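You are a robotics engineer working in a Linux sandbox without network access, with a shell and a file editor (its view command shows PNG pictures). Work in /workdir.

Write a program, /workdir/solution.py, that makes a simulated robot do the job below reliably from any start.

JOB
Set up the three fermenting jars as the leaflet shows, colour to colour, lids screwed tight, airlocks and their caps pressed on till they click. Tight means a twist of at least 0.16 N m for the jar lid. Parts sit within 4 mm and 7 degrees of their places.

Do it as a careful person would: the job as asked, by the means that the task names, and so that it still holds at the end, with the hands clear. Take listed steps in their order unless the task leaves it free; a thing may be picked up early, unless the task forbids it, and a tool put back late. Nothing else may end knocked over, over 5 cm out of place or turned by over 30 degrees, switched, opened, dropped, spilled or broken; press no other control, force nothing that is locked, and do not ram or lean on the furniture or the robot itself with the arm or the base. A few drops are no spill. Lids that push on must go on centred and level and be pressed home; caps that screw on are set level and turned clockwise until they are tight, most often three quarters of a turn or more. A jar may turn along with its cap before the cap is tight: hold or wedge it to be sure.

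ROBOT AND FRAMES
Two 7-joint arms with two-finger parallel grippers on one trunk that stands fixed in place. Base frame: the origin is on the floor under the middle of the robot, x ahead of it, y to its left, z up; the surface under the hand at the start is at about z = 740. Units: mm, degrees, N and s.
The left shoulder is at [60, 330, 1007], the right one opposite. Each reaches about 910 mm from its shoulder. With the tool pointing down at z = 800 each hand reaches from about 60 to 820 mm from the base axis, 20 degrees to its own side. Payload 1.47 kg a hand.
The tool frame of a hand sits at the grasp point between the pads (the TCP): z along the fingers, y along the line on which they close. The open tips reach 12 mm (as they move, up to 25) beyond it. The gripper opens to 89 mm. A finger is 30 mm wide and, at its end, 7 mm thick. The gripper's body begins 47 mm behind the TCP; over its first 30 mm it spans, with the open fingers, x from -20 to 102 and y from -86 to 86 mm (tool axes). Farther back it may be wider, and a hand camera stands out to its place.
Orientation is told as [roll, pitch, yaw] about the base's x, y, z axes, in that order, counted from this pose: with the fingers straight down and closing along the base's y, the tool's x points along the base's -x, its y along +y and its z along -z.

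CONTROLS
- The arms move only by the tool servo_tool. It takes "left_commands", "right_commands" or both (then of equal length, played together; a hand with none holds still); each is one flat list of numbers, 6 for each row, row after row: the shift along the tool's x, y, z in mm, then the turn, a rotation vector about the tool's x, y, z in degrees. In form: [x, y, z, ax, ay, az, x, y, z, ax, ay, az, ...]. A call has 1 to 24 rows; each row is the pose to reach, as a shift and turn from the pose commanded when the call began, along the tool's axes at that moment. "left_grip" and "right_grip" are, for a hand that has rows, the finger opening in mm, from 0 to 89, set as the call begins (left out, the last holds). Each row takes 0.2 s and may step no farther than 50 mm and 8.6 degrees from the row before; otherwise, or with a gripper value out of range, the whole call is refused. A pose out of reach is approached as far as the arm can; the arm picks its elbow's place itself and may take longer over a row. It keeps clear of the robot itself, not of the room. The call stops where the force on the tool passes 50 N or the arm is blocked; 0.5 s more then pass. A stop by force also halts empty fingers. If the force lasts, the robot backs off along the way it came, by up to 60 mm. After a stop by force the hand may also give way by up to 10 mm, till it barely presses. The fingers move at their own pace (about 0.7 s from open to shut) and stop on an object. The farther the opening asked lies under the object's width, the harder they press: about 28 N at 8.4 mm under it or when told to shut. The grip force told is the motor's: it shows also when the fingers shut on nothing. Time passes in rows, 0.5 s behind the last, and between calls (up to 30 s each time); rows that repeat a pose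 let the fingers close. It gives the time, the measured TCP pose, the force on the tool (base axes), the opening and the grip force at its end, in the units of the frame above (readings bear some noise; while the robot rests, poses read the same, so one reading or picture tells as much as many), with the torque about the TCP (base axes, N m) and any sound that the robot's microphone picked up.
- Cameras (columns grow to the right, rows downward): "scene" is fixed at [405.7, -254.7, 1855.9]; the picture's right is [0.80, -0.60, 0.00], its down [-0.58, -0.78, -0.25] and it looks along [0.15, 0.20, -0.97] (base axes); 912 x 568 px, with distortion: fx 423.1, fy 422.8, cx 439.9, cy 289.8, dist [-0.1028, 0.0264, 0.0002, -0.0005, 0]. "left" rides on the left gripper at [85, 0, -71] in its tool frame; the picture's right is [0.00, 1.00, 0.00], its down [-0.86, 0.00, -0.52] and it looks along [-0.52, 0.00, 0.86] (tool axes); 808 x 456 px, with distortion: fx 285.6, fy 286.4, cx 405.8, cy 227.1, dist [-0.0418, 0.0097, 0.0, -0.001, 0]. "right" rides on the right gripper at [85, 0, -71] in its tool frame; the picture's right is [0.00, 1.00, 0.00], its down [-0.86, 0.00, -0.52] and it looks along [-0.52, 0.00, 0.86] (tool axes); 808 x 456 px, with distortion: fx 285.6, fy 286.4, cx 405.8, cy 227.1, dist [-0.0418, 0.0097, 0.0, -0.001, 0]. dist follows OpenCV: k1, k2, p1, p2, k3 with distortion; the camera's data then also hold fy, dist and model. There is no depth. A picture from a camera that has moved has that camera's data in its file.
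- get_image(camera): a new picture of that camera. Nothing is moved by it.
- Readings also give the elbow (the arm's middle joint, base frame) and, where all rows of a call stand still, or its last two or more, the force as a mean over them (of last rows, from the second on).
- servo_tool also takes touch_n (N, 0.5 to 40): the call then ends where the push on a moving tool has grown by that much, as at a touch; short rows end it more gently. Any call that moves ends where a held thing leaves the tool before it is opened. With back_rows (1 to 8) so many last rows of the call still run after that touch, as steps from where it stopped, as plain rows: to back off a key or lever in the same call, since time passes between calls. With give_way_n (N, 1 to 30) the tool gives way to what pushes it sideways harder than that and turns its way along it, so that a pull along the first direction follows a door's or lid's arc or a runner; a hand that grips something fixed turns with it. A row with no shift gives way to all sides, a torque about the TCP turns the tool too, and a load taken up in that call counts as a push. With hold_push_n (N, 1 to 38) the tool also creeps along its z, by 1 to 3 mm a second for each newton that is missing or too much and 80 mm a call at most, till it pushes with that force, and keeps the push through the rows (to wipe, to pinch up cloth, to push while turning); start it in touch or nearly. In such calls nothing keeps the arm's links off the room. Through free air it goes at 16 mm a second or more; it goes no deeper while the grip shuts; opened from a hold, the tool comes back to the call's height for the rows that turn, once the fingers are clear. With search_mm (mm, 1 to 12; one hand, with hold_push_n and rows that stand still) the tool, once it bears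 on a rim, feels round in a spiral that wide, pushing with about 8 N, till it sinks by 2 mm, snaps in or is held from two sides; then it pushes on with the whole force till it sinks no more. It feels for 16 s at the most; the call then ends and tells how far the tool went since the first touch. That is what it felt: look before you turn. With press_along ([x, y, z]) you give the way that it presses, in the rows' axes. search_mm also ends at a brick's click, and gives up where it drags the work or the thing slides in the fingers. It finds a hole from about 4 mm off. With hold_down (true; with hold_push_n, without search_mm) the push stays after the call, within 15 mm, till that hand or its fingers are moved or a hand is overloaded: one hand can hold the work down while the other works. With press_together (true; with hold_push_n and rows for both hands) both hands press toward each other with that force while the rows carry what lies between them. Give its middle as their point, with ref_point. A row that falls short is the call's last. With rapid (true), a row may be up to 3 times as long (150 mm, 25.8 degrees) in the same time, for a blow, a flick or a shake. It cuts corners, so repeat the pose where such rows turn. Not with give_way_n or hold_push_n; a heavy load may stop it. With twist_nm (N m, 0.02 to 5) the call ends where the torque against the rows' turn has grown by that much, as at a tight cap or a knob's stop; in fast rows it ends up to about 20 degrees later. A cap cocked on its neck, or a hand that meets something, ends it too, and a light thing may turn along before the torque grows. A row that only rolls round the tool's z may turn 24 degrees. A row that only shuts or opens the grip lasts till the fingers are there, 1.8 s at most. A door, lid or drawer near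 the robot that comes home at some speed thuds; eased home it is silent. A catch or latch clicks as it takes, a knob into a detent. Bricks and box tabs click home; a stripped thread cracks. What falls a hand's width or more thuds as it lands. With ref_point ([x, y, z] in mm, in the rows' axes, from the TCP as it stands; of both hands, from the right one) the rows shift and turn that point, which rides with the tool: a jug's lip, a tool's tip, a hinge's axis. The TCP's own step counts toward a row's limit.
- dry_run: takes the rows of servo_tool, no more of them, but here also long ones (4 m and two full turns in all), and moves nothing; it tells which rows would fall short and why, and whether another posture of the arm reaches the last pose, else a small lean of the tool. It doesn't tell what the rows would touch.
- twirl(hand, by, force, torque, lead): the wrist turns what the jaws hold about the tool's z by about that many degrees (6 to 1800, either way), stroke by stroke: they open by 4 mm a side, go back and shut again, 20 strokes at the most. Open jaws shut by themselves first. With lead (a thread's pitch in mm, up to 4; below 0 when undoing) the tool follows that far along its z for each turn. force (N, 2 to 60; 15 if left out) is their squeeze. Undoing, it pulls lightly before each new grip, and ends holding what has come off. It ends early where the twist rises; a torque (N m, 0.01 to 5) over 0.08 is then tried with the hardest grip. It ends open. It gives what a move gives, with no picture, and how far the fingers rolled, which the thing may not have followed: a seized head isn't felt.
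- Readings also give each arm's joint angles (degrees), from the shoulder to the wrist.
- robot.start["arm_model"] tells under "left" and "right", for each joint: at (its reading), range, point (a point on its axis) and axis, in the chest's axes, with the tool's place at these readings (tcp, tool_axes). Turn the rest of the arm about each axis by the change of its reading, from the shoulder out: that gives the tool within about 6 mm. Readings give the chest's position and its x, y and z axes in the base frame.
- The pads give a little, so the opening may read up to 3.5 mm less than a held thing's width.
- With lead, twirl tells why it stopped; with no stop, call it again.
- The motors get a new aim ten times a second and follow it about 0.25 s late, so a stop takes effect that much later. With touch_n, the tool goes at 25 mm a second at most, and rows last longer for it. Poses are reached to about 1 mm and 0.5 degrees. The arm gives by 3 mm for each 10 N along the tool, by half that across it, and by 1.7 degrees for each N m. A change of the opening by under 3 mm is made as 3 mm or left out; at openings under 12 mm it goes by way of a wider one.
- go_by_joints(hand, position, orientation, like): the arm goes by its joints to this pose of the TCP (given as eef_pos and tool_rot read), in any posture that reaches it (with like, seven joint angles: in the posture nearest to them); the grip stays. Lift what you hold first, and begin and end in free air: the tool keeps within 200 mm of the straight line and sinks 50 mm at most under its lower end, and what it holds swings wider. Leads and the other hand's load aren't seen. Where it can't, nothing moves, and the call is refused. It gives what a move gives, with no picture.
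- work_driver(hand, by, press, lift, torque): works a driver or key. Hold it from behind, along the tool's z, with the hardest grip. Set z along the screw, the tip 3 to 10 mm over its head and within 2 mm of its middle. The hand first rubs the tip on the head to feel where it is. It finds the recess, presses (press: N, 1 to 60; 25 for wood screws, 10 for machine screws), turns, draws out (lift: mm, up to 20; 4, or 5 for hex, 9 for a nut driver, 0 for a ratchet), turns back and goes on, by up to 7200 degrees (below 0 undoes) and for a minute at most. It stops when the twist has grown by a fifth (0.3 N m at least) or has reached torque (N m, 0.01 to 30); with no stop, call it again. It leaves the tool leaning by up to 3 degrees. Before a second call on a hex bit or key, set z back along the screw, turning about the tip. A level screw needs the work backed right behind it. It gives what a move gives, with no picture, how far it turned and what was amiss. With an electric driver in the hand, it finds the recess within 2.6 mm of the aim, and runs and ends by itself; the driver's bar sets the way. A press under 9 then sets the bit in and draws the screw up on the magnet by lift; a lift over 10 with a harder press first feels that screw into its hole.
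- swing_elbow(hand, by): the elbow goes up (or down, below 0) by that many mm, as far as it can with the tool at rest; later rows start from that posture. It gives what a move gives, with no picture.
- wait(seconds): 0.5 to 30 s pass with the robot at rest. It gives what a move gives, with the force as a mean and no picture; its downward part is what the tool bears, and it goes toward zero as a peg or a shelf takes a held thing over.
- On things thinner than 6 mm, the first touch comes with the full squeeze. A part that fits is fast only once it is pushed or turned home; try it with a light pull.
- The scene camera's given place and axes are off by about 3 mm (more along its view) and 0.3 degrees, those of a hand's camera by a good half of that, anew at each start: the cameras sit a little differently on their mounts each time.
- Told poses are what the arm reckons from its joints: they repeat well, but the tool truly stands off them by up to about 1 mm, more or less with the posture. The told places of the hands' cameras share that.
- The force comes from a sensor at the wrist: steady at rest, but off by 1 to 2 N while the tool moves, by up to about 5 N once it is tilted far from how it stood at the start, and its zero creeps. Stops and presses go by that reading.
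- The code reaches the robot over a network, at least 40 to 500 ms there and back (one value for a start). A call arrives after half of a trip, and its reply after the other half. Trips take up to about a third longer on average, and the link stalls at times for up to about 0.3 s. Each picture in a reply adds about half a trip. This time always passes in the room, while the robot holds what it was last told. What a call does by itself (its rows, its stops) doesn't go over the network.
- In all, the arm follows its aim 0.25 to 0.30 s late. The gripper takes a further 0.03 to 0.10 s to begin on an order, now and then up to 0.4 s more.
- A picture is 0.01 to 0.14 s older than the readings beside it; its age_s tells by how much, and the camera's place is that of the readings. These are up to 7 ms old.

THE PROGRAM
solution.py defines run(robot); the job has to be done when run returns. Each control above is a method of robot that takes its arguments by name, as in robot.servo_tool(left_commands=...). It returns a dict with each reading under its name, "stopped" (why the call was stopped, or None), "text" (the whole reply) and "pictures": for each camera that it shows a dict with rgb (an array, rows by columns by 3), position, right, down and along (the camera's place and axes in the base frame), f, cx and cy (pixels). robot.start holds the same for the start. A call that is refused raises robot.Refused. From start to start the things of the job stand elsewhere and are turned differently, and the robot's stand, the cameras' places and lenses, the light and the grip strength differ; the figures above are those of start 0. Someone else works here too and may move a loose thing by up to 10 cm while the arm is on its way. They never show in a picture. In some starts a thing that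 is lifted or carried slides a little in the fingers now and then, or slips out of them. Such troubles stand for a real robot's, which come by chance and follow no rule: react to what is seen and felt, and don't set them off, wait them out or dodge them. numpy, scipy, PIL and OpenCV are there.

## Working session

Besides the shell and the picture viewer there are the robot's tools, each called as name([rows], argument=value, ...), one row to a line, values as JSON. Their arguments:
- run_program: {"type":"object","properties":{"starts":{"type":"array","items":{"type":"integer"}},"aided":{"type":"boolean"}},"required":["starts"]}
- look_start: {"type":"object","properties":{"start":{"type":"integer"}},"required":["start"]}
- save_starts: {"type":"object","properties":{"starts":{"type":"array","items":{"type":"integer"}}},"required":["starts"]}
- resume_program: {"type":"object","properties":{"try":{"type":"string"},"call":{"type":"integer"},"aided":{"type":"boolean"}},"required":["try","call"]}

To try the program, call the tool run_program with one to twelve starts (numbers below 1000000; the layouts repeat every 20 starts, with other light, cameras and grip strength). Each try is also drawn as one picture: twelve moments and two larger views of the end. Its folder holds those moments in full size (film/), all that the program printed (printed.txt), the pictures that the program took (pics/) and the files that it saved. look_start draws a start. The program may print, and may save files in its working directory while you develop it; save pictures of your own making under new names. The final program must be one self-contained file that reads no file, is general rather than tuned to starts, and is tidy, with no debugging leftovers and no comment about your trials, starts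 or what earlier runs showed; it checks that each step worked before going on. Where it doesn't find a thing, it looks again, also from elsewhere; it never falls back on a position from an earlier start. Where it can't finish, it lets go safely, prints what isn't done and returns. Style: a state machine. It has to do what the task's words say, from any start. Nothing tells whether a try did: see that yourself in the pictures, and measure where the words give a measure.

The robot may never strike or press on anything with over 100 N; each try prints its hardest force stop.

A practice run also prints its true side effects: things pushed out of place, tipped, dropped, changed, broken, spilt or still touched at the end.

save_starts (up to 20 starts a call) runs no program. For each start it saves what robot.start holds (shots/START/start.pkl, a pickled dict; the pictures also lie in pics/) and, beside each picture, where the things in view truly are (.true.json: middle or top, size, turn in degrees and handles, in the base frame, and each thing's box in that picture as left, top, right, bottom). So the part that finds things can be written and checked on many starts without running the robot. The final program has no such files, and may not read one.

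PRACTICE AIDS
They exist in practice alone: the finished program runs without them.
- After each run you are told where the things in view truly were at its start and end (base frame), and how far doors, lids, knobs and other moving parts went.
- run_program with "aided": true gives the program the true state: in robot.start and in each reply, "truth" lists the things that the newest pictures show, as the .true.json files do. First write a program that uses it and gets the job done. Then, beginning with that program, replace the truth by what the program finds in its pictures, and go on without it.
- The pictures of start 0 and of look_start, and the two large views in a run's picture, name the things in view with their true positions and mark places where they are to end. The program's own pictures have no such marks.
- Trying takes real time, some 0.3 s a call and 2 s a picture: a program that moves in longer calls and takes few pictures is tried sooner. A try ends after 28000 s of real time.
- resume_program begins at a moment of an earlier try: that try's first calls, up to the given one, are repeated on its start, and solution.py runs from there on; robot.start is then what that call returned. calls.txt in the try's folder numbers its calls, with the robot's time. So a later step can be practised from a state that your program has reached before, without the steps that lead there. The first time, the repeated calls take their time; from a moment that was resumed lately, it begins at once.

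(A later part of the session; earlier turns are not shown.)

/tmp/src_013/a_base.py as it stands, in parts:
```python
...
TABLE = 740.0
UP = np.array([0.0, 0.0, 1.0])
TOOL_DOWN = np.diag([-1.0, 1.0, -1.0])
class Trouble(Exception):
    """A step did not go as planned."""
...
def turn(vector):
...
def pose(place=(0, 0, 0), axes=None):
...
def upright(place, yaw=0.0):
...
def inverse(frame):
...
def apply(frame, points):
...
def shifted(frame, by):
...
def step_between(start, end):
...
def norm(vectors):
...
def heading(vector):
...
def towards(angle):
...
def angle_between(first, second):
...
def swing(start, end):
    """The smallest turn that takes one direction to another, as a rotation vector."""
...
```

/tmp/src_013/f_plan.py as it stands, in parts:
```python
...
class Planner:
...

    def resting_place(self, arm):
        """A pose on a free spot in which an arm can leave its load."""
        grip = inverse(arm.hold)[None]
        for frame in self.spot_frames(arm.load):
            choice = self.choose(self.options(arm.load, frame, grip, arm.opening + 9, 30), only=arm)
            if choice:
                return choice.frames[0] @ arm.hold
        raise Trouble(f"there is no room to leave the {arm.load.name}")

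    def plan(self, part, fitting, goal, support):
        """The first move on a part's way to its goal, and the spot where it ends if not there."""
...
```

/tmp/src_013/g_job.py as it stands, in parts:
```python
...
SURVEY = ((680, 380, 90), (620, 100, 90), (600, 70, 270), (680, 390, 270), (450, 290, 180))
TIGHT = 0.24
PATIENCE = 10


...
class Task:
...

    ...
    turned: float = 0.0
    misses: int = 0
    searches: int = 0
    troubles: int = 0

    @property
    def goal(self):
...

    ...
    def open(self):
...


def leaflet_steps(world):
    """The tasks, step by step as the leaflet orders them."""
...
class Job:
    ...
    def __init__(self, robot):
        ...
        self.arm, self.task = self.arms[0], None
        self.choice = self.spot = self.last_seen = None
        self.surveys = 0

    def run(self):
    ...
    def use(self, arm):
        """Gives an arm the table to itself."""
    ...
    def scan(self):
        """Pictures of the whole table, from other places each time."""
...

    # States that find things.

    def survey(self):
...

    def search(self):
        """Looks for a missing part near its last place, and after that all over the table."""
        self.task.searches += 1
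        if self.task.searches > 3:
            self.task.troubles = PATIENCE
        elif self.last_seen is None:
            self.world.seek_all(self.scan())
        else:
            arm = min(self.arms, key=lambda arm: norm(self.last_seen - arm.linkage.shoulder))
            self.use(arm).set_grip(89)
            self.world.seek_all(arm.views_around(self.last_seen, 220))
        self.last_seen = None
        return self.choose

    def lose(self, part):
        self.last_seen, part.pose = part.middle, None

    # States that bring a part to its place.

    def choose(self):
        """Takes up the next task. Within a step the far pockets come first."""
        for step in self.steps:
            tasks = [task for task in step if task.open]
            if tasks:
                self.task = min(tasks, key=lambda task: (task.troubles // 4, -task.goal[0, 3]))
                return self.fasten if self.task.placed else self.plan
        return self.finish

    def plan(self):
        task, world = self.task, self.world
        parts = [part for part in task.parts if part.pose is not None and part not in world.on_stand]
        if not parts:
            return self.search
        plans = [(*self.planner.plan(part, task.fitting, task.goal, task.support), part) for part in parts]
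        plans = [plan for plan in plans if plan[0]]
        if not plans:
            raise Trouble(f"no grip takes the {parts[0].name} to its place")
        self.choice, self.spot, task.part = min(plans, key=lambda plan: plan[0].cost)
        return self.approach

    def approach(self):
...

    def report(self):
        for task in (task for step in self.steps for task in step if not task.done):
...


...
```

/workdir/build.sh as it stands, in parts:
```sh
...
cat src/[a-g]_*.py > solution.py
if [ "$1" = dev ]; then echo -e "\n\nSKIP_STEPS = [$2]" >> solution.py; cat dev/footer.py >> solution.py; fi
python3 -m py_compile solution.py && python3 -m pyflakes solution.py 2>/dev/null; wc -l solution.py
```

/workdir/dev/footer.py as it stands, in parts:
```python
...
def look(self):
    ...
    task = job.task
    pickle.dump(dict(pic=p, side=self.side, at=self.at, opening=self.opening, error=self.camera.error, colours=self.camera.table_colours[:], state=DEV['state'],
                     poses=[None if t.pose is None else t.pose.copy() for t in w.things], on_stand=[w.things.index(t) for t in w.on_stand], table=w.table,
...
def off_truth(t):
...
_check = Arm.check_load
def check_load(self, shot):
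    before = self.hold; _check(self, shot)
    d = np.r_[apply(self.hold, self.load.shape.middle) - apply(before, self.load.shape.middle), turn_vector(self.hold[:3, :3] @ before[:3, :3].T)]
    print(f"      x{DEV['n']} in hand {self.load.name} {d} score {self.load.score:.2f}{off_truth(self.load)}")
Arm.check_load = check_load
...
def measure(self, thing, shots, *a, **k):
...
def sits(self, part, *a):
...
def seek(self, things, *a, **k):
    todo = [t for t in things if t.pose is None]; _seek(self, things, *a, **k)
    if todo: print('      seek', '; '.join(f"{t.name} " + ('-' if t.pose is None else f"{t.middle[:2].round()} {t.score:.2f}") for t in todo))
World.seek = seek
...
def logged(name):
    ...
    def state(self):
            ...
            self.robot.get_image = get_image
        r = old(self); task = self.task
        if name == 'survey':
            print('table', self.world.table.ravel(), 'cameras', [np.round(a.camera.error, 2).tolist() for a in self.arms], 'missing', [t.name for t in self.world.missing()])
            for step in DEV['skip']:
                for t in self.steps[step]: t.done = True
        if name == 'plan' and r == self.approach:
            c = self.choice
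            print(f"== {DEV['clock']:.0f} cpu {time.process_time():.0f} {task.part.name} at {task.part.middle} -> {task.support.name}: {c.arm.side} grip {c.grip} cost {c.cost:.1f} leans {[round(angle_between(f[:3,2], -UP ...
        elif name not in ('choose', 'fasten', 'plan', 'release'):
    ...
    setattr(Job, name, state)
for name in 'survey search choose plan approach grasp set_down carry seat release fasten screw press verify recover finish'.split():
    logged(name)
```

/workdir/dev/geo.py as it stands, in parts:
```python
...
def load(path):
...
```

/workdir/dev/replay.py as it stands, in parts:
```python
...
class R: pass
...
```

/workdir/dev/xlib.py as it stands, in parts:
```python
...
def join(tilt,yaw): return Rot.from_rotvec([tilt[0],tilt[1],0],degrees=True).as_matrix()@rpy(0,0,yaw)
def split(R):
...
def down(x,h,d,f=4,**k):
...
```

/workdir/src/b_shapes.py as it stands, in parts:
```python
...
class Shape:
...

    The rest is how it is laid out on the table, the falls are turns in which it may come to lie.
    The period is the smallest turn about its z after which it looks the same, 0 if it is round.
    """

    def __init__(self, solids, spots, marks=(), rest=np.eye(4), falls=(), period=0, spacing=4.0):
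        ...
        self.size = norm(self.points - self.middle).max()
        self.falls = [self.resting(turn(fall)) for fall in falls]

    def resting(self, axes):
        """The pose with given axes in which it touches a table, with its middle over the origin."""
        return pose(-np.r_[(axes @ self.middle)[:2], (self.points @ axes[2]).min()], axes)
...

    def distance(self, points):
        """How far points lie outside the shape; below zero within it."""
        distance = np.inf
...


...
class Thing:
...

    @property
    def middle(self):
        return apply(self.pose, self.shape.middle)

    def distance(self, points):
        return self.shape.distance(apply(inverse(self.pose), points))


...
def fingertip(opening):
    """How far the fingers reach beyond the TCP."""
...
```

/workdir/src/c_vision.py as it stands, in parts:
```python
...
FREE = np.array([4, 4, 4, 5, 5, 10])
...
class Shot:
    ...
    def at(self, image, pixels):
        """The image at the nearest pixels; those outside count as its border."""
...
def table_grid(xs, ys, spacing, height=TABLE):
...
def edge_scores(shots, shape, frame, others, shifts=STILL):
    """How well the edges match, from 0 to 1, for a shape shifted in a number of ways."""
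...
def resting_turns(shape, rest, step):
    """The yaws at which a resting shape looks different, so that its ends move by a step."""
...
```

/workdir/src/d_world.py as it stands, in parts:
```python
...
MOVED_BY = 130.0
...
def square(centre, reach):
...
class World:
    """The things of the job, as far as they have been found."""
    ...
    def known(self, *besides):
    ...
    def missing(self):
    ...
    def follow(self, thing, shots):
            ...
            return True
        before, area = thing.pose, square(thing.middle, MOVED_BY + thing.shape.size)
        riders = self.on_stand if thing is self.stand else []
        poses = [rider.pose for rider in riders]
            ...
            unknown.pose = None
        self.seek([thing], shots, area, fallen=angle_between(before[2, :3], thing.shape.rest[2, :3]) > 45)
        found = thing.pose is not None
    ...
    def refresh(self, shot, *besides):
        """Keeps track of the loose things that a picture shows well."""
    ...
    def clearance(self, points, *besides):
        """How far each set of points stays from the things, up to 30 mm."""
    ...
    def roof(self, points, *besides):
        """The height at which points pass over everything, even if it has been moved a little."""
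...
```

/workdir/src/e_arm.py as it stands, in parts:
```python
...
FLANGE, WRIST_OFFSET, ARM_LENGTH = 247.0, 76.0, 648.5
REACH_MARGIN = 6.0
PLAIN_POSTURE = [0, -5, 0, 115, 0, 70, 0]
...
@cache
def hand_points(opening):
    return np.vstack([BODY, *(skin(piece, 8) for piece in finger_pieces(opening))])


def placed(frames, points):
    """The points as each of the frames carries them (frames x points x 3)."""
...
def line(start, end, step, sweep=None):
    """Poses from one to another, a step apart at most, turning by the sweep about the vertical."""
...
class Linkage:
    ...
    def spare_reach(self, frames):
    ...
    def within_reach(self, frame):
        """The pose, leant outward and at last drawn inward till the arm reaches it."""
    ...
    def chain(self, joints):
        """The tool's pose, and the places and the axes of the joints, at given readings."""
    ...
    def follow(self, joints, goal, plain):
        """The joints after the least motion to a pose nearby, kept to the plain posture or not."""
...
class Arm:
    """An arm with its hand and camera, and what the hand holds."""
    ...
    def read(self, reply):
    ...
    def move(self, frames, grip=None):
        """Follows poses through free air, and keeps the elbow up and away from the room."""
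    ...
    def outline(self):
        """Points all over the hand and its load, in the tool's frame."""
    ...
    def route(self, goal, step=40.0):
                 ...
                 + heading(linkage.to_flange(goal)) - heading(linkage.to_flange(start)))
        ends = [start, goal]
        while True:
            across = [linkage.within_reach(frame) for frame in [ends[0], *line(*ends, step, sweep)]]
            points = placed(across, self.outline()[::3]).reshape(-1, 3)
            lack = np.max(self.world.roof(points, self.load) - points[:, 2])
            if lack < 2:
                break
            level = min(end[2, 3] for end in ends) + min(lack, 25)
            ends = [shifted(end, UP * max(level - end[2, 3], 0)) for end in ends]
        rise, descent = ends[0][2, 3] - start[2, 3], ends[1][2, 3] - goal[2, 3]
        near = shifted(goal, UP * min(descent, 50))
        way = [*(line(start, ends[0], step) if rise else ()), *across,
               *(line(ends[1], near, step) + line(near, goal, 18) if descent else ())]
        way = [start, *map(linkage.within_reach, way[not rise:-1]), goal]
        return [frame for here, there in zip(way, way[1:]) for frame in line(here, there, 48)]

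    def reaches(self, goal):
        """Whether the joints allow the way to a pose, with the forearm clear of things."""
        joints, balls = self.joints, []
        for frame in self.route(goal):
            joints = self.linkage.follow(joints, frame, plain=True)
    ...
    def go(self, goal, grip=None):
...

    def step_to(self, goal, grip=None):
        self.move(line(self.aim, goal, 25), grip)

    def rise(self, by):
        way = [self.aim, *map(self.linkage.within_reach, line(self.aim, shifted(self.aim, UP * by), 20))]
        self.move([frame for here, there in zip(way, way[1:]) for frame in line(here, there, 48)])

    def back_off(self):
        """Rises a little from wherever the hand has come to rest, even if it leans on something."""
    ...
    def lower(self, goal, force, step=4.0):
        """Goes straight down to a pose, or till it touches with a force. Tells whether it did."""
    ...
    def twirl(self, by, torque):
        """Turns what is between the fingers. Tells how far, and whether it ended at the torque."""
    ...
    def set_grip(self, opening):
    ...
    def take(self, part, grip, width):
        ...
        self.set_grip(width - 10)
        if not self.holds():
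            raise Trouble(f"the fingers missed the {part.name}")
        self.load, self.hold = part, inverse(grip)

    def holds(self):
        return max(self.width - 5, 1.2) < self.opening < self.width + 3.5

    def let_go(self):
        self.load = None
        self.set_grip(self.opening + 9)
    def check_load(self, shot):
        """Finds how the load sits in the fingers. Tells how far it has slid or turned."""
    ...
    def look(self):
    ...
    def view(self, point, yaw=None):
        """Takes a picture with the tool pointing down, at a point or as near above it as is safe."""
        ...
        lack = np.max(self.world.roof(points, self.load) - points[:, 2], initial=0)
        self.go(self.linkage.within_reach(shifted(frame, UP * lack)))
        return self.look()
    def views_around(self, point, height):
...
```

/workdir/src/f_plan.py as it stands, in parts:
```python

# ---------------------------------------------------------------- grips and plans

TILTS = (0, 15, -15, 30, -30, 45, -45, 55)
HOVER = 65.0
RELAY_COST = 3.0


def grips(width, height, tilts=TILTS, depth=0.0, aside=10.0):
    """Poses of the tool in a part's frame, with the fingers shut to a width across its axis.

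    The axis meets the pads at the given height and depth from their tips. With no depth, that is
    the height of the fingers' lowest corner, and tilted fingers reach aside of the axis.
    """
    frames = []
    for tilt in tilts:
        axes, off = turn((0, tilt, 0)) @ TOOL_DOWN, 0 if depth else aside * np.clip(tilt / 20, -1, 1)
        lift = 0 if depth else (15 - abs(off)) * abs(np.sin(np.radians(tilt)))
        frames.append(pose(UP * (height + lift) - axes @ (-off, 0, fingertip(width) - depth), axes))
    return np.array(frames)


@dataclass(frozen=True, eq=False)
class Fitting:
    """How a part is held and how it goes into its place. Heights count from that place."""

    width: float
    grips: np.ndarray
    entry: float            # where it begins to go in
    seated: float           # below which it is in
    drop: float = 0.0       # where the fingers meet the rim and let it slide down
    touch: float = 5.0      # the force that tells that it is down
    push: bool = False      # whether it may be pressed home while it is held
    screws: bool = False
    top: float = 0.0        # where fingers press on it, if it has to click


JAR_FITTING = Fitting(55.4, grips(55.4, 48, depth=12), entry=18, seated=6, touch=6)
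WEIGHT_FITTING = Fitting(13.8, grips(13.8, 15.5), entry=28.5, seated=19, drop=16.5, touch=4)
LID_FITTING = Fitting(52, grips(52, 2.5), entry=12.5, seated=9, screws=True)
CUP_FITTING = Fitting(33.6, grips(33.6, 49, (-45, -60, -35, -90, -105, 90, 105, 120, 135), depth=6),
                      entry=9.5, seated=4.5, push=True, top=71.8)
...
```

```bash
cd /workdir && cat > dev/sub.py <<'EOF'
def sub(path, pairs):
    path='/workdir/src/'+path; s=open(path).read()
    for a,b in pairs:
        assert s.count(a)==1,(path,a,s.count(a))
        s=s.replace(a,b)
    open(path,'w').write(s)
def between(path, start, end, text):
    path='/workdir/src/'+path; s=open(path).read(); assert s.count(start)==1,(start,s.count(start))
    i=s.index(start); j=s.index(end,i+len(start)) if end else len(s)
    open(path,'w').write(s[:i]+text+s[j:])
EOF
python3 - <<'EOF'
exec(open('/workdir/dev/sub.py').read())
between('e_arm.py','        ends = [start, goal]\n','    def reaches(','''        ends = [start, goal]
        while True:
            across = [linkage.within_reach(frame) for frame in [ends[0], *line(*ends, step, sweep)]]
            points = placed(across, self.outline()[::3]).reshape(-1, 3)
            lack = np.max(self.world.roof(points, self.load) - points[:, 2])
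            if lack < 2:
                break
            level = min(end[2, 3] for end in ends) + min(lack, 25)
            ends = [shifted(end, UP * max(level - end[2, 3], 0)) for end in ends]
        way = line(start, ends[0], step) + across if ends[0][2, 3] > start[2, 3] else across[1:]
        if ends[1][2, 3] > goal[2, 3]:
            near = shifted(goal, UP * min(ends[1][2, 3] - goal[2, 3], 50))
            way += [ends[1], *line(ends[1], near, step), *line(near, goal, 18)]
        return self.rows_through(way)

    def rows_through(self, frames):
        way = [self.aim, *map(self.linkage.within_reach, frames)]
        return [row for here, there in zip(way, way[1:]) for row in line(here, there, 48)]

''')
between('e_arm.py','    def rise(self, by):','    def back_off','''    def rise(self, by):
        self.move(self.rows_through(line(self.aim, shifted(self.aim, UP * by), 20)))

''')
sub('e_arm.py',[('self.go(self.linkage.within_reach(shifted(frame, UP * lack)))','self.go(shifted(frame, UP * lack))'),
('''    def step_to(self, goal, grip=None):
        self.move(line(self.aim, goal, 25), grip)
''','''    def step_to(self, goal):
        if self.linkage.spare_reach(goal) < 0:
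            raise Trouble(f"the {self.side} arm is too short")
        self.move(line(self.aim, goal, 20))
'''),
])

open('/workdir/src/f_plan.py','w').write('''

# ---------------------------------------------------------------- grips and plans

TILTS = (0, 15, -15, 30, -30, 45, -45, 55)
HOVER = 65.0
PLAY = 14.0
RELAY_COST = 3.0

# Poses of the tool in a part's frame, with the fingers shut to a width across its axis.
Grips = namedtuple("Grips", "width poses")


def grips(width, height, tilts=TILTS, depth=0.0, aside=10.0):
    """Grips in which the axis meets the pads at a height, and at a depth from their tips.

    With no depth, that is the height of the fingers' lowest corner, and tilted fingers reach
    aside of the axis.
    """
    poses = []
    for tilt in tilts:
        axes, off = turn((0, tilt, 0)) @ TOOL_DOWN, 0 if depth else aside * np.clip(tilt / 20, -1, 1)
        lift = 0 if depth else (15 - abs(off)) * abs(np.sin(np.radians(tilt)))
        poses.append(pose(UP * (height + lift) - axes @ (-off, 0, fingertip(width) - depth), axes))
    return Grips(width, np.array(poses))


def grips_all_round(width, height, depth=5.0, yaw=0):
    """Grips from every side, with the middle or a corner of the pads."""
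    return Grips(width, np.array([upright(0, yaw) @ grip @ pose((aside, 0, 0))
                                  for grip in grips(width, height, range(-175, 180, 10), depth).poses
                                  for aside in (0, -8, 8)]))


@dataclass(frozen=True, eq=False)
class Fitting:
    """How a part is held and how it goes into its place. Heights count from that place."""

    grips: Grips
    rescues: list           # the grips that pick it up after a fall
    entry: float            # where it begins to go in
    seated: float           # below which it is in
    drop: float = 0.0       # where the fingers are about to meet the rim and let it slide down
    touch: float = 5.0      # the force that tells that it is down
    push: bool = False      # whether it may be pressed home while it is held
    screws: bool = False
    top: float = 0.0        # where fingers press on it, if it has to click


JAR_FITTING = Fitting(grips(55.4, 48, depth=12), [grips_all_round(55.4, 36, 14)],
                      entry=18, seated=6, touch=6)
WEIGHT_FITTING = Fitting(grips(13.8, 15.5), [grips_all_round(36, 5.5)],
                         entry=28.5, seated=19, drop=14.5, touch=4)
LID_FITTING = Fitting(grips(52, 2.5), [grips_all_round(52, 7)], entry=12.5, seated=9, screws=True)
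CUP_FITTING = Fitting(grips(33.6, 49, (-45, -60, -35, -90, -105, 90, 105, 120, 135), depth=6), [],
                      entry=9.5, seated=4.5, push=True, top=71.8)
BELL_FITTING = Fitting(grips(18.8, 22), [grips_all_round(18.8, 23, 4)],
                       entry=42, seated=27, drop=21.5, touch=4)
CAP_FITTING = Fitting(grips(39.4, 2.5), [grips_all_round(39.4, 4, 4)],
                      entry=9, seated=5.5, touch=12, top=11.5)
SLATE_FITTING = Fitting(grips(5.8, 47, depth=10),
                        [grips_all_round(5.8, 43, 12), grips_all_round(39.6, 17, 4, yaw=90)],
                        entry=18, seated=9)
TAMPER_FITTING = Fitting(grips(24, 107, depth=10), [grips_all_round(18, 62, 7)], entry=18, seated=8)


def nearest_stance(shape, frame, near):
    """A frame, turned about its z to lie nearest to another while the shape looks the same."""
    axes = (inverse(frame) @ near)[:3, :3]
    yaw = heading((turn(swing(axes[:, 2], UP)) @ axes)[:, 0])
    return frame @ upright(0, round(yaw / shape.period) * shape.period if shape.period else yaw)


# Tool poses (grips x turns of the part), and what each would cost each arm.
Options = namedtuple("Options", "grips frames costs")
# An arm, its grip and the tool's poses. With a spot, that is where the part is set down.
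Choice = namedtuple("Choice", "cost arm width grip frames spot", defaults=[None])


class Planner:
    """Chooses arms and grips that are within reach and clear of everything."""

    def __init__(self, world, arms):
        self.world, self.arms = world, arms

    def room(self, frames, opening, besides):
        """How far the hand stays from things at each pose; below zero if it meets table or wall."""
        points = placed(frames, hand_points(round(opening)))
        (_, back), (right, left) = self.world.table
        inside = ((points[..., 2].min(1) > TABLE + 1.5) & (points[..., 0].max(1) < back)
                  & (points[..., 1].min(1) > right - 60) & (points[..., 1].max(1) < left + 60))
        room = np.full(len(frames), -1.0)
        if inside.any():
            room[inside] = self.world.clearance(points[inside], *besides)
        return room

    def options(self, part, frame, grips, play=PLAY, above=40, besides=()):
        """The ways to hold a part at a frame, with the hand free to open and to rise from there."""
        turns = np.array([upright(0, yaw) for yaw in range(0, 360, part.shape.period or 15)])
        frames = (frame @ turns)[None] @ grips.poses[:, None]
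        raised = upright(UP * above) @ frames
        lean = angle_between(frames[..., :3, 2], -UP)
        costs = []
        for arm in self.arms:
            spare = np.minimum(arm.linkage.spare_reach(frames), arm.linkage.spare_reach(raised))
            twist = np.abs(arm.linkage.twist(frames))
            across = -np.minimum(arm.sign * frames[..., 1, 3],
                                 arm.sign * (frames[..., 1, 3] - FLANGE * frames[..., 1, 2]))
            able = ((spare > REACH_MARGIN) & (twist < 152) & (across < 310) & (lean < 62)
                    & (np.abs(frames[..., 2, 1]) < 0.3))
            cost = ((lean / 38) ** 2 + 4 * frames[..., 2, 1] ** 2 + 0.4 * (twist / 150) ** 4
                    + 0.7 * np.exp(-spare.clip(0) / 15) + across.clip(0) / 400)
            costs.append(np.where(able, cost, np.inf))
        costs = np.array(costs)
        able = np.isfinite(costs).any(0)
        if able.any():
            room = self.room(frames[able], grips.width + play, (part, *besides))
            costs[:, able] += np.where(room > 2.5, 3 * np.exp(-room / 5), np.inf)
        return Options(grips, frames, costs)

    def leaving(self, task, part, grips):
        fitting = task.fitting
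        return self.options(part, shifted(task.goal, UP * fitting.drop), grips, 8,
                            fitting.entry - fitting.drop + 12, [task.support])

    @staticmethod
    def least_costs(*ends):
        return sum(end.costs.min(2) for end in ends)

    def choose(self, *ends, only=None, rather=None):
        """The cheapest arm and grip that serve all ends and that the joints allow."""
        for _ in range(40):
            totals = self.least_costs(*ends)
            totals[[only not in (None, arm) for arm in self.arms]] = np.inf
            totals[[rather is arm for arm in self.arms]] -= 0.4
            side, grip = np.unravel_index(totals.argmin(), totals.shape)
            if np.isinf(totals[side, grip]):
                break
            arm, turns = self.arms[side], [end.costs[side, grip].argmin() for end in ends]
            frames = [end.frames[grip, index] for end, index in zip(ends, turns)]
            for end, index, frame in zip(ends, turns, frames):
                if not arm.reaches(frame):
                    end.costs[side, grip, index] = np.inf
                    break
            else:
                width, poses = ends[0].grips
                return Choice(totals[side, grip], arm, width, poses[grip], frames)
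        return None

    def spots(self, part, rest, count=8):
        """Poses of a resting part in easy reach, with the most bare table around them."""
        places = table_grid((380, 661), (-400, 401), 20).reshape(-1, 3)
        free = np.min([thing.distance(places + 8 * UP) for thing in self.world.known(part)], 0)
        for _ in range(count):
            if free.max() > part.shape.size + 12:
                place = places[free.argmax()]
                free[norm(places - place) < 100] = 0
                yield from (upright(place, yaw) @ rest for yaw in resting_turns(part.shape, rest, 22))

    def set_down(self, part, rest, grips, *ends, only=None):
        """The first way that is found to leave a part on a free spot."""
        for spot in self.spots(part, rest):
            choice = self.choose(*ends, self.options(part, spot, grips, 9, 30), only=only)
            if choice:
                return choice._replace(spot=choice.frames[-1] @ inverse(choice.grip))
        return None

    def right(self, part, fitting):
        """A move that sets a fallen part up, or tips it that way, or else brings it nearer."""
        tilt = angle_between(part.pose[:3, 2], UP)
        landings = [turn((0, less, 0)) for less in (0, 25, 50, 90) if less < tilt - 45]
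        for axes, grips in itertools.product([*landings, part.pose[:3, :3]], fitting.rescues):
            grips = grips._replace(poses=grips.poses[np.isfinite(
                self.options(part, part.pose, grips).costs).any((0, 2))])
            choice = len(grips.poses) and self.set_down(part, part.shape.resting(axes), grips,
                                                        self.options(part, part.pose, grips))
            if choice:
                return choice
        return None

    def plan(self, task, part):
        """The first move on a part's way to its place."""
        if part.fallen:
            return self.right(part, task.fitting)
        grips = task.fitting.grips
        start, end = self.options(part, part.pose, grips), self.leaving(task, part, grips)
        best = self.choose(start, end)
        limit = (best.cost if best else np.inf) - RELAY_COST
        if self.least_costs(start).min() + self.least_costs(end).min() < limit:
            stops = [self.options(part, spot, grips) for spot in self.spots(part, part.shape.rest)]
            costs = [self.least_costs(start, stop).min() + self.least_costs(stop, end).min()
                     for stop in stops]
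            for index in np.argsort(costs)[:8]:
                first = self.choose(start, stops[index]) if costs[index] < limit else None
                second = first and self.choose(stops[index], end)
                if second and first.cost + second.cost < limit:
                    limit = first.cost + second.cost
                    best = first._replace(cost=limit + RELAY_COST,
                                          spot=first.frames[1] @ inverse(first.grip))
        return best
''')
sub('b_shapes.py',[('''    def distance(self, points):
        return self.shape.distance(apply(inverse(self.pose), points))''','''    @property
    def fallen(self):
        return abs(angle_between(self.pose[:3, 2], UP) - angle_between(self.shape.rest[:3, 2], UP)) > 45

    def distance(self, points):
        return self.shape.distance(apply(inverse(self.pose), points))''')])
sub('d_world.py',[('''        before, area = thing.pose, square(thing.middle, MOVED_BY + thing.shape.size)
''','''        before, fallen = thing.pose, thing.fallen
        area = square(thing.middle, MOVED_BY + thing.shape.size)
'''),('fallen=angle_between(before[2, :3], thing.shape.rest[2, :3]) > 45)','fallen=fallen)')])
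EOF
```

```text
(no output)
```

```bash
cd /workdir && python3 - <<'EOF'
exec(open('/workdir/dev/sub.py').read())
sub('g_job.py',[('''    misses: int = 0
    searches: int = 0
''','''    misses: int = 0
    doubts: int = 0
    searches: int = 0
'''),
('''        self.choice = self.spot = self.last_seen = None
        self.surveys = 0
''','''        self.choice = self.spot = self.last_seen = None
        self.surveys, self.inspected = 0, False
'''),
('''    # States that find things.
''','''    def find_stand(self, support):
        """Measures the stand and a part on it anew, from three sides."""
        shots = self.arm.views_around(self.world.stand.middle, 240)
        self.world.follow(self.world.stand, shots)
        self.world.locate(support, shots)

    def locate(self, support, shot):
        if not self.world.locate(support, [shot]) and self.task.doubts < 2:
            self.task.doubts += 1
            self.find_stand(support)
            raise Trouble("the stand is not where it was")

    def lose(self, part):
        self.last_seen, part.pose = part.middle, None

    # States that find things.
''')])
between('g_job.py','    def search(self):','    def report(self):','''    def search(self):
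        """Looks for a missing part near its last place, and after that all over the table."""
        world, place, self.last_seen = self.world, self.last_seen, None
        if place is not None:
            arm = min(self.arms, key=lambda arm: norm(place - arm.linkage.shoulder))
            self.use(arm).set_grip(89)
            shots, area = arm.views_around(place, 220), square(place, 300)
        elif self.task.searches < 2:
            self.task.searches += 1
            shots, area = self.scan(), None
        else:
            self.task.troubles = PATIENCE
            return self.choose
        world.seek(world.missing(), shots, area, spare=6, fallen=True)
        return self.choose

    # States that bring a part to its place.

    def choose(self):
        """Takes up the next task. Within a step the far pockets come first."""
        if self.last_seen is not None:
            return self.search
        for step in self.steps:
            tasks = [task for task in step if task.open]
            if tasks:
                self.task = min(tasks, key=lambda task: (task.troubles // 4, -task.goal[0, 3]))
                return self.fasten if self.task.placed else self.plan
        return self.finish if self.inspected else self.inspect

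    def plan(self):
        task, world = self.task, self.world
        parts = [part for part in task.parts if part.pose is not None and part not in world.on_stand]
        if not parts:
            return self.search
        plans = [(self.planner.plan(task, part), part) for part in parts]
        plans = [plan for plan in plans if plan[0]]
        if not plans:
            raise Trouble(f"no grip takes the {parts[0].name} to its place")
        self.choice, task.part = min(plans, key=lambda plan: plan[0].cost + 10 * plan[1].fallen)
        self.spot = self.choice.spot
        return self.approach

    def approach(self):
        """Hovers over the part and looks whether it, and what lies around it, has been moved."""
        part, choice = self.task.part, self.choice
        arm, planned = self.use(choice.arm), choice.frames[0]
        arm.go(shifted(planned, UP * HOVER), choice.width + PLAY)
        shot = arm.look()
        if not self.world.follow(part, [shot]):
            self.lose(part)
            raise Trouble(f"the {part.name} is gone")
        self.world.refresh(shot, part)
        frame = nearest_stance(part.shape, part.pose, planned @ inverse(choice.grip)) @ choice.grip
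        if (norm(step_between(planned, frame)) > 9
                or self.planner.room([frame], choice.width + PLAY, [part])[0] < 1):
            raise Trouble(f"the {part.name}, or something beside it, has been moved")
        choice.frames[0] = frame
        return self.grasp

    def grasp(self):
        arm, part, frame = self.arm, self.task.part, self.choice.frames[0]
        arm.step_to(shifted(frame, UP * 40))
        if arm.lower(frame, 5):
            if arm.at[2, 3] > frame[2, 3] + 2:
                self.lose(part)
                raise Trouble(f"something is in the way of taking the {part.name}")
            arm.rise(2)
        arm.take(part, self.choice.grip, self.choice.width)
        return self.carry if self.spot is None else self.set_down

    def set_down(self):
        """Leaves the part on a free spot, from where a better grip can take it."""
        arm, part = self.arm, self.arm.load
        if self.spot is None:
            self.spot = self.planner.resting_place(arm)
        arm.go(shifted(self.spot @ inverse(arm.hold), UP * 22))
        shot = arm.look()
        slide = arm.check_load(shot)
        self.world.refresh(shot, part)
        if slide > 6 and self.task.open:
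            self.spot = None
            raise Trouble(f"the {part.name} has slid in the fingers")
        frame = nearest_stance(part.shape, self.spot, part.pose) @ inverse(arm.hold)
        arm.step_to(shifted(frame, UP * 10))
        arm.lower(shifted(frame, -6 * UP), 4, step=2)
        arm.let_go()
        part.pose, self.spot = frame @ arm.hold, None
        if part.tipped > 10:
            self.task.troubles += 1
            self.lose(part)
        arm.rise(HOVER)
        return self.choose

    def carry(self):
        arm, task, fitting = self.arm, self.task, self.task.fitting
        choice = self.planner.choose(self.planner.leaving(task, task.part, arm.grips), only=arm)
        if choice is None or arm.width != fitting.grips.width:
            task.troubles += 1
            return self.set_down
        arm.go(shifted(choice.frames[0], UP * (fitting.entry - fitting.drop + 12)))
        return self.seat

    def seat(self):
        """Sees how part and place lie to each other, and lowers the part in by touch."""
        arm, task, part, fitting = self.arm, self.task, self.task.part, self.task.fitting
        shot = arm.look()
        if arm.check_load(shot) > 8:
            raise Trouble(f"the {part.name} has slid in the fingers")
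        self.locate(task.support, shot)
        aside = 0.75 * np.sqrt(task.misses) * towards(137.5 * task.misses)
        frame = shifted(nearest_stance(part.shape, task.goal, part.pose), aside) @ inverse(arm.hold)
        arm.step_to(shifted(frame, UP * (fitting.entry + 5)))
        arm.clicked = False
        touched = arm.lower(shifted(frame, UP * (fitting.drop or -8)), fitting.touch, step=2)
        if part.pose[2, 3] > task.goal[2, 3] + fitting.seated or not (touched or fitting.drop):
            task.misses += 1
            arm.rise(task.goal[2, 3] + fitting.entry + 12 - part.pose[2, 3])
            if task.misses % 4:
                return self.seat
            self.find_stand(task.support)
            raise Trouble(f"the {part.name} does not go in")
        if fitting.push:
            arm.press()
        elif fitting.drop and touched:
            arm.rise(1.5)
        return self.release

    def release(self):
        arm, task, part = self.arm, self.task, self.task.part
        arm.let_go()
        height = part.pose[2, 3] - task.goal[2, 3] if task.fitting.screws else 0
        part.pose = nearest_stance(part.shape, task.goal, part.pose) @ pose(UP * height)
        self.world.on_stand.append(part)
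        task.placed, task.fast, task.turned = True, arm.clicked, 0.0
        arm.rise(HOVER)
        return self.fasten

    # States that make a part fast and check it.

    def fasten(self):
        if self.task.fitting.screws and not self.task.fast:
            return self.screw
        return self.press if self.task.fitting.top and not self.task.fast else self.verify

    def hover_over_part(self, grips, play):
        """Brings a hand over a part on the stand. Gives the pose at which it meets the part."""
        part = self.task.part
        choice = self.planner.choose(self.planner.options(part, part.pose, grips, play, 12), rather=self.arm)
        if choice is None:
            raise Trouble(f"no hand gets at the {part.name}")
        arm = self.use(choice.arm)
        arm.go(shifted(choice.frames[0], UP * 45), grips.width + play)
        self.locate(part, arm.look())
        return nearest_stance(part.shape, part.pose, choice.frames[0] @ inverse(choice.grip)) @ choice.grip

    def screw(self):
        task, lid = self.task, self.task.part
        frame = self.hover_over_part(LID_SCREWING, 9)
        arm = self.arm
        arm.step_to(shifted(frame, UP * 20))
        if arm.lower(frame, 5) and arm.at[2, 3] > frame[2, 3] + 2:
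            raise Trouble(f"something is in the way of turning the {lid.name}")
        turned, tight = arm.twirl(720, TIGHT)
        task.turned += turned
        if tight and task.turned < LEAST_TURN:
            arm.twirl(-task.turned - 45, 2 * TIGHT)
            arm.set_grip(LID_SCREWING.width + 9)
            task.turned = 0.0
            raise Trouble(f"the {lid.name} jammed early")
        lid.pose[2, 3], task.fast = task.goal[2, 3], tight
        arm.rise(HOVER)
        if not tight:
            raise Trouble(f"the {lid.name} is not tight yet")
        return self.verify

    def press(self):
        """Presses the part home from above with the fingertips."""
        task = self.task
        opening = 24 if task.fitting.push else 16
        frame = self.hover_over_part(grips(opening, task.fitting.top, TILTS[:5], aside=15), 0)
        arm = self.arm
        arm.step_to(shifted(frame, UP * 11))
        arm.clicked = False
        arm.lower(shifted(frame, -4 * UP), 5, step=2)
        arm.press()
        task.fast = arm.clicked or task.troubles > 1
        arm.rise(40)
        if not task.fast:
            raise Trouble(f"the {task.part.name} did not click")
        return self.verify

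    def verify(self):
        """Looks whether the part sits in its place; if it seems not to, also from other sides."""
        arm, task, part, world = self.arm, self.task, self.task.part, self.world
        above = part.middle + UP * (part.shape.middle[2] + 70)
        around = [task.support] if task.fitting.drop else []
        task.done = (world.sits(part, [arm.view(above)], *around)
                     or world.sits(part, arm.views_around(above, above[2] - TABLE), *around))
        if not task.done:
            world.on_stand.remove(part)
            task.placed = task.fast = False
            if not world.measure(part, [arm.look()], FREE):
                self.lose(part)
            raise Trouble(f"the {part.name} does not sit in its place")
        return self.choose

    def inspect(self):
        """Looks over the stand once more, and takes up again what no longer seems to sit."""
        self.inspected = True
        shots = self.arm.views_around(self.world.stand.middle, 260)
        for task in itertools.chain(*self.steps[-3:]):
            task.done = task.done and self.world.sits(task.part, shots)
        return self.choose

    # States that end a trouble, or the job.

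    def recover(self):
        arm = self.arm
        arm.back_off()
        if arm.load and not arm.holds():
            self.lose(arm.load)
            arm.load = None
        if arm.load:
            return self.carry if self.task.open and self.spot is None else self.set_down
        arm.rise(HOVER - 12)
        return self.choose

    def finish(self):
        arm = self.arm
        if arm.load:
            arm.lower(shifted(arm.at, UP * (TABLE - arm.at[2, 3])), 4)
            arm.let_go()
        for arm in (arm, *self.arms):
            arm.park()
        return self.report

''')
sub('g_job.py',[('''TIGHT = 0.24
''','''TIGHT = 0.24
LEAST_TURN = 180.0
''')])
sub('f_plan.py',[('''CUP_FITTING =''','''LID_SCREWING = grips(52, 2.5, tilts=[0])
CUP_FITTING ='''),
('''# Poses of the tool in a part's frame, with the fingers shut to a width across its axis.
Grips = namedtuple("Grips", "width poses")

''',''),
('''    def right(self, part, fitting):''','''    def resting_place(self, arm):
        """A pose on a free spot in which an arm can leave its load, as laid out if possible."""
        part = arm.load
        for rest in (part.shape.rest, *map(part.shape.resting, (*TIPPED, part.pose[:3, :3]))):
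            choice = self.set_down(part, rest, arm.grips, only=arm)
            if choice:
                return choice.spot
        raise Trouble(f"there is no room to leave the {part.name}")

    def right(self, part, fitting):'''),
('''        tilt = angle_between(part.pose[:3, 2], UP)
        landings = [turn((0, less, 0)) for less in (0, 25, 50, 90) if less < tilt - 45]
''','''        landings = [axes for axes in (np.eye(3), *TIPPED) if angle_between(axes[2], UP) < part.tipped - 45]
'''),
('''RELAY_COST = 3.0
''','''RELAY_COST = 3.0
TIPPED = [turn((0, tilt, 0)) for tilt in (25, 50, 90)]
''')])
sub('b_shapes.py',[('''    def fallen(self):
        return abs(angle_between(self.pose[:3, 2], UP) - angle_between(self.shape.rest[:3, 2], UP)) > 45
''','''    def tipped(self):
        """By how much it leans otherwise than it was laid out."""
        return abs(angle_between(self.pose[2, :3], UP) - angle_between(self.shape.rest[2, :3], UP))

    @property
    def fallen(self):
        return self.tipped > 45
''')])
sub('e_arm.py',[('''

@cache
def hand_points''','''
# Poses of the tool in a part's frame, with the fingers shut to a width across its axis.
Grips = namedtuple("Grips", "width poses")


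@cache
def hand_points'''),
('''        if not self.holds():
            raise Trouble(f"the fingers missed the {part.name}")
        self.load, self.hold = part, inverse(grip)
''','''        if not self.holds():
            self.set_grip(max(self.opening, width) + 9)
            raise Trouble(f"the fingers missed the {part.name}")
        self.load, self.hold = part, inverse(grip)

    @property
    def grips(self):
        return Grips(self.width, inverse(self.hold)[None])
''')])

s=open('dev/footer.py').read()
s=s.replace("before = self.hold; _check(self, shot)","before = self.hold; r = _check(self, shot)")
s=s.replace('''score {self.load.score:.2f}{off_truth(self.load)}")''','''score {edge_scores([shot], self.load.shape, self.load.pose, self.world.known(self.load))[0]:.2f}{off_truth(self.load)}"); return r''')
s=s.replace("at=self.at, opening","at=self.at, joints=self.joints, opening")
s=s.replace("grip {c.grip} cost","w {c.width} cost")
s=s.replace('''f"{t.middle[:2].round()} {t.score:.2f}")''','''f"{t.middle[:2].round()} {t.score:.2f}" + (f" TIPPED {t.tipped:.0f}" if t.fallen else ''))''')
s=s.replace("verify recover finish","verify inspect recover finish")
s=s.replace("r = old(self); task = self.task","r = old(self); task = self.task\n        if name == 'finish': import resource; print('MB', resource.getrusage(resource.RUSAGE_SELF).ru_maxrss // 1000, 'cpu', time.process_time())")
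s=s.replace("for t in self.steps[step]: t.done = True","for t in self.steps[step]: t.done, t.part = True, t.parts[0]; self.inspected = True")
open('dev/footer.py','w').write(s)
EOF
./build.sh dev; export OMP_NUM_THREADS=1; python3 dev/survey_test.py 013_start4
```

```text
1928 solution.py
4 leaflet:0.00@931,-254 stand:0.68/1.1 rack:0.40@725,-356 cabbage jar:0.34/1.5 beetroot jar:0.49/2.9 carrot jar:0.46/1.3 weight:0.66/1.9 weight:0.55/2.0 weight:0.42/2.3 green lid:0.67/1.6 purple lid:0.69/1.4 orange lid:0.63@777,41 green airlock:0.28/1.5 purple airlock:0.32@411,-411 orange airlock:0.27@457,-139 bell:0.48/1.8 bell:0.44/1.2 bell:0.23/2.2 green cap:0.65/0.6 purple cap:0.59@780,-522 orange cap:0.70@561,-408 slate:0.47/2.0 tamper:0.39/0.9
  time 13 MB 356
```

```bash
cd /workdir && export OMP_NUM_THREADS=1 && ls /tmp/w?.pkl | wc -l && mkdir -p dev/worlds && cp /tmp/w?.pkl dev/worlds/ && cat > dev/plan_test.py <<'EOF'
exec(open('/workdir/dev/replay.py').read())
def build(s):
    r=R(); r.start=pickle.load(open(f'/workdir/shots/{s}/start.pkl','rb')); w=World()
    for t,p in zip(w.things,pickle.load(open(f'/workdir/dev/worlds/w{s}.pkl','rb'))[0]): t.pose=p
    w.table=np.array([(226,1062),(-760,520.)])
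    arms=[Arm(r,'left',w),Arm(r,'right',w)]
    for a in arms:
        a.joints=np.array(PLAIN_POSTURE,float); a.at=a.aim=a.linkage.chain(a.joints)[0]
    return w,arms
def test(s):
    w,arms=build(s); pl=Planner(w,arms); out=[]
    for step in leaflet_steps(w):
      for task in sorted(step,key=lambda t:-t.goal[0,3]):
        part=[p for p in task.parts if p not in w.on_stand][0]
        if part.pose is None: out.append('?'+part.name)
        for k in range(3 if part.pose is not None else 0):
            t0=time.time(); c=pl.plan(task,part)
            if c is None: out.append(f'!!NONE {part.name} {part.middle.round()}'); break
            if c.cost>2 or c.spot is not None: out.append(f"{part.name.split()[-1][:4]}{'>' if c.spot is not None else ''}:{c.arm.side[0]}{angle_between(c.frames[1][:3,2],-UP):.0f}/{c.cost:.1f}"+(f"({time.time()-t0:.0f}s)" if time.time()-t0>4 else ''))
            if c.spot is None: break
            part.pose=c.spot
        part.pose=task.goal; w.on_stand.append(part)
    print(s,' '.join(out),flush=True)
def fallen(s):
    rng=np.random.default_rng(s); out=[]
    w,arms=build(s); pl=Planner(w,arms)
    for step in leaflet_steps(w):
        for task in step[1:]+step[:1]:
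            part=[p for p in task.parts if p not in w.on_stand][0]
            if task is step[0] and part.pose is not None:
                home=part.pose
                for fall in part.shape.falls:
                    part.pose=None
                    while True:
                        f=upright((rng.uniform(400,800),rng.uniform(-450,400),TABLE),rng.uniform(0,360))@fall
                        if min(o.distance(apply(f,part.shape.points)).min() for o in w.known())>25: break
                    part.pose=f; txt=f"{part.name.split()[-1]}{part.tipped:.0f}"
                    for k in range(3):
                        t0=time.time(); c=pl.plan(task,part)
                        if c is None: txt+=f'!!NONE {part.middle.round()}'; break
                        part.pose=c.spot; txt+=f">{part.tipped:.0f}[{angle_between(c.frames[0][:3,2],-UP):.0f},{angle_between(c.frames[1][:3,2],-UP):.0f};{time.time()-t0:.0f}s]"
                        if part.tipped<60: break
                    out.append(txt)
            part.pose=task.goal; w.on_stand.append(part)
    print(s,' '.join(out),flush=True)
if __name__=='__main__':
    for s in map(int,sys.argv[2:]): globals()[sys.argv[1]](s)
EOF
(timeout 560 python3 dev/plan_test.py test 0 1 2 3 4 5 6 7 8 9 > /tmp/p1.txt 2>&1 &); timeout 550 python3 dev/plan_test.py fallen 0 2 4 6 8 2>&1 | cut -c1-500; cat /tmp/p1.txt
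```

```text
10
0 jar90>0[35,55;0s] weight127>50[32,45;1s] lid90>90[5,5;0s]>25[35,31;0s] lid180>90[55,38;1s]>25[35,31;0s] bell90>90[5,5;0s]>25[25,41;0s] cap90>25[35,31;0s] cap180>180[5,5;1s]>180[5,5;0s]>180[5,5;0s] slate90>0[45,45;0s] slate100>100[5,5;0s]>100[5,5;0s]>100[5,5;0s] tamper92>25[7,60;0s]
2 jar90>0[45,45;0s] weight127>127[8,8;0s]>50[32,45;0s] lid90>25[38,31;0s] lid180>90[55,38;1s]>25[35,31;0s] bell90>0[35,55;0s] cap90>25[56,10;0s] cap180>180[5,5;0s]>180[5,5;0s]>180[5,5;0s] slate90>0[55,35;0s] slate100>100[5,5;0s]>100[5,5;0s]>100[5,5;0s] tamper92>25[27,40;1s]
4 jar90>0[35,55;0s] weight127>127[14,8;0s]>50[22,57;0s] lid90>25[21,50;0s] lid180>90[55,38;2s]>25[35,31;0s] bell90>0[55,35;0s] cap90>90[5,5;0s]>90[5,5;0s]>90[5,5;0s] cap180>180[5,5;0s]>180[5,5;0s]>180[5,5;0s] slate90>0[35,55;0s] slate100>100[5,5;0s]>100[5,5;0s]>100[5,5;0s] tamper92>0[37,55;0s]
6 jar90>0[45,45;0s] weight127>50[32,45;0s] lid90>25[35,30;0s] lid180>90[55,38;1s]>25[35,31;0s] bell90>90[15,15;0s]>0[35,55;0s] cap90>25[35,31;0s] cap180>180[15,15;1s]>180[5,5;0s]>180[5,5;0s] slate90>25[15,50;0s] slate100>100[5,5;0s]>100[5,5;0s]>100[5,5;0s] tamper92>0[47,45;0s]
8 jar90>0[35,55;0s] weight127>50[32,45;0s] lid90>25[15,51;1s] lid180>90[35,55;1s]>25[35,31;0s] bell90>0[35,55;0s] cap90>25[35,31;0s] cap180>180[5,5;0s]>180[5,5;0s]>180[5,5;0s] slate90>0[45,45;0s] slate100>100[5,5;0s]>100[5,5;0s]>100[5,5;0s] tamper92>0[47,45;0s]
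0 airl>:l0/7.2 airl:r45/3.6 airl>:r0/7.3 airl:r45/3.1 airl>:r0/6.6 airl:r45/3.1
1 airl:r60/3.5 airl:r45/3.1 airl:r45/3.3
2 weig:l45/3.3 airl:r60/4.3 airl:r45/3.0 airl>:r0/7.1 airl:r45/3.4 cap:r30/2.2 slat:l30/2.7
3 airl:r45/3.5 airl>:r0/8.0 airl:l45/3.0 airl>:r0/6.6 airl:r45/2.9 bell:r45/3.3 slat:l30/3.6
4 ?carrot jar airl:r60/3.3 airl:r45/3.1 airl:r45/3.4
5 jar>:l45/6.0 airl:r45/3.0 airl>:r0/7.0 airl:r45/3.4 airl:r45/3.1
6 weig:l45/3.4 airl:r45/2.9 airl>:r0/7.1 airl:l45/3.3 airl>:r0/6.8 airl:l45/3.2
7 airl>:r0/7.6 airl:l45/2.9 airl:r45/2.9 airl:l45/3.4
8 lid:l30/3.0 airl:r45/3.4 airl:l45/4.5 airl:r45/3.2
9 ?carrot jar airl>:l15/6.4 airl:l45/2.9 airl>:r0/7.3 airl:l45/3.0 airl:r45/3.1
```

```bash
cd /workdir && export OMP_NUM_THREADS=1 && python3 - <<'EOF'
exec(open('/workdir/dev/sub.py').read())
sub('f_plan.py',[('for aside in (0, -8, 8)]','for aside in (0, -7, 7, -11, 11)]'),
('grips_all_round(39.6, 17, 4, yaw=90)','grips_all_round(45.6, 29, 4, yaw=90)'),
('TIPPED = [turn((0, tilt, 0)) for tilt in (25, 50, 90)]\n',''),
('''        for rest in (part.shape.rest, *map(part.shape.resting, (*TIPPED, part.pose[:3, :3]))):''','''        for rest in (*part.shape.landings, part.shape.resting(part.pose[:3, :3])):'''),
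('''        landings = [axes for axes in (np.eye(3), *TIPPED) if angle_between(axes[2], UP) < part.tipped - 45]
        for axes, grips in itertools.product([*landings, part.pose[:3, :3]], fitting.rescues):
            grips = grips._replace(poses=grips.poses[np.isfinite(
                self.options(part, part.pose, grips).costs).any((0, 2))])
            choice = len(grips.poses) and self.set_down(part, part.shape.resting(axes), grips,
                                                        self.options(part, part.pose, grips))
            if choice:
                return choice
        return None
''','''        rests = [rest for rest in part.shape.landings if angle_between(rest[2, :3], UP) < part.tipped - 45]
        for rest, grips in itertools.product([*rests, part.shape.resting(part.pose[:3, :3])], fitting.rescues):
            usable = np.isfinite(self.options(part, part.pose, grips).costs).any((0, 2))
            grips = grips._replace(poses=grips.poses[usable])
            choice = usable.any() and self.set_down(part, rest, grips, self.options(part, part.pose, grips))
            if choice:
                return choice
        return None
'''),
('[grips_all_round(39.4, 4, 4)]','[grips_all_round(39.4, 3, 4)]'),
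])
sub('b_shapes.py',[('''        self.falls = [self.resting(turn(fall)) for fall in falls]
''','''        self.falls = [self.resting(turn(fall)) for fall in falls]
        flat = self.middle[2] < self.size / 2
        self.landings = [rest] + [self.resting(turn((0, tilt, 0))) for tilt in (25, 50, 90) if flat]
'''),
('''    The rest is how it is laid out on the table, the falls are turns in which it may come to lie.
''','''    The rest is how it is laid out on the table, the falls are turns in which it may come to lie.
    The landings are how it may be set down; a flat shape drops back to its rest from a slant.
''')])
EOF
python3 - <<'EOF'
exec(open('/workdir/dev/vis.py').read())
w=World(); print([(t.name,round(t.shape.middle[2]/t.shape.size,2)) for t in w.parts[::3]+w.parts[-1:]])
EOF
```

```text
[('cabbage jar', np.float64(0.73)), ('weight', np.float64(0.6)), ('green lid', np.float64(0.4)), ('green airlock', np.float64(0.91)), ('bell', np.float64(0.85)), ('green cap', np.float64(0.28)), ('slate', np.float64(0.8)), ('tamper', np.float64(0.97))]
```

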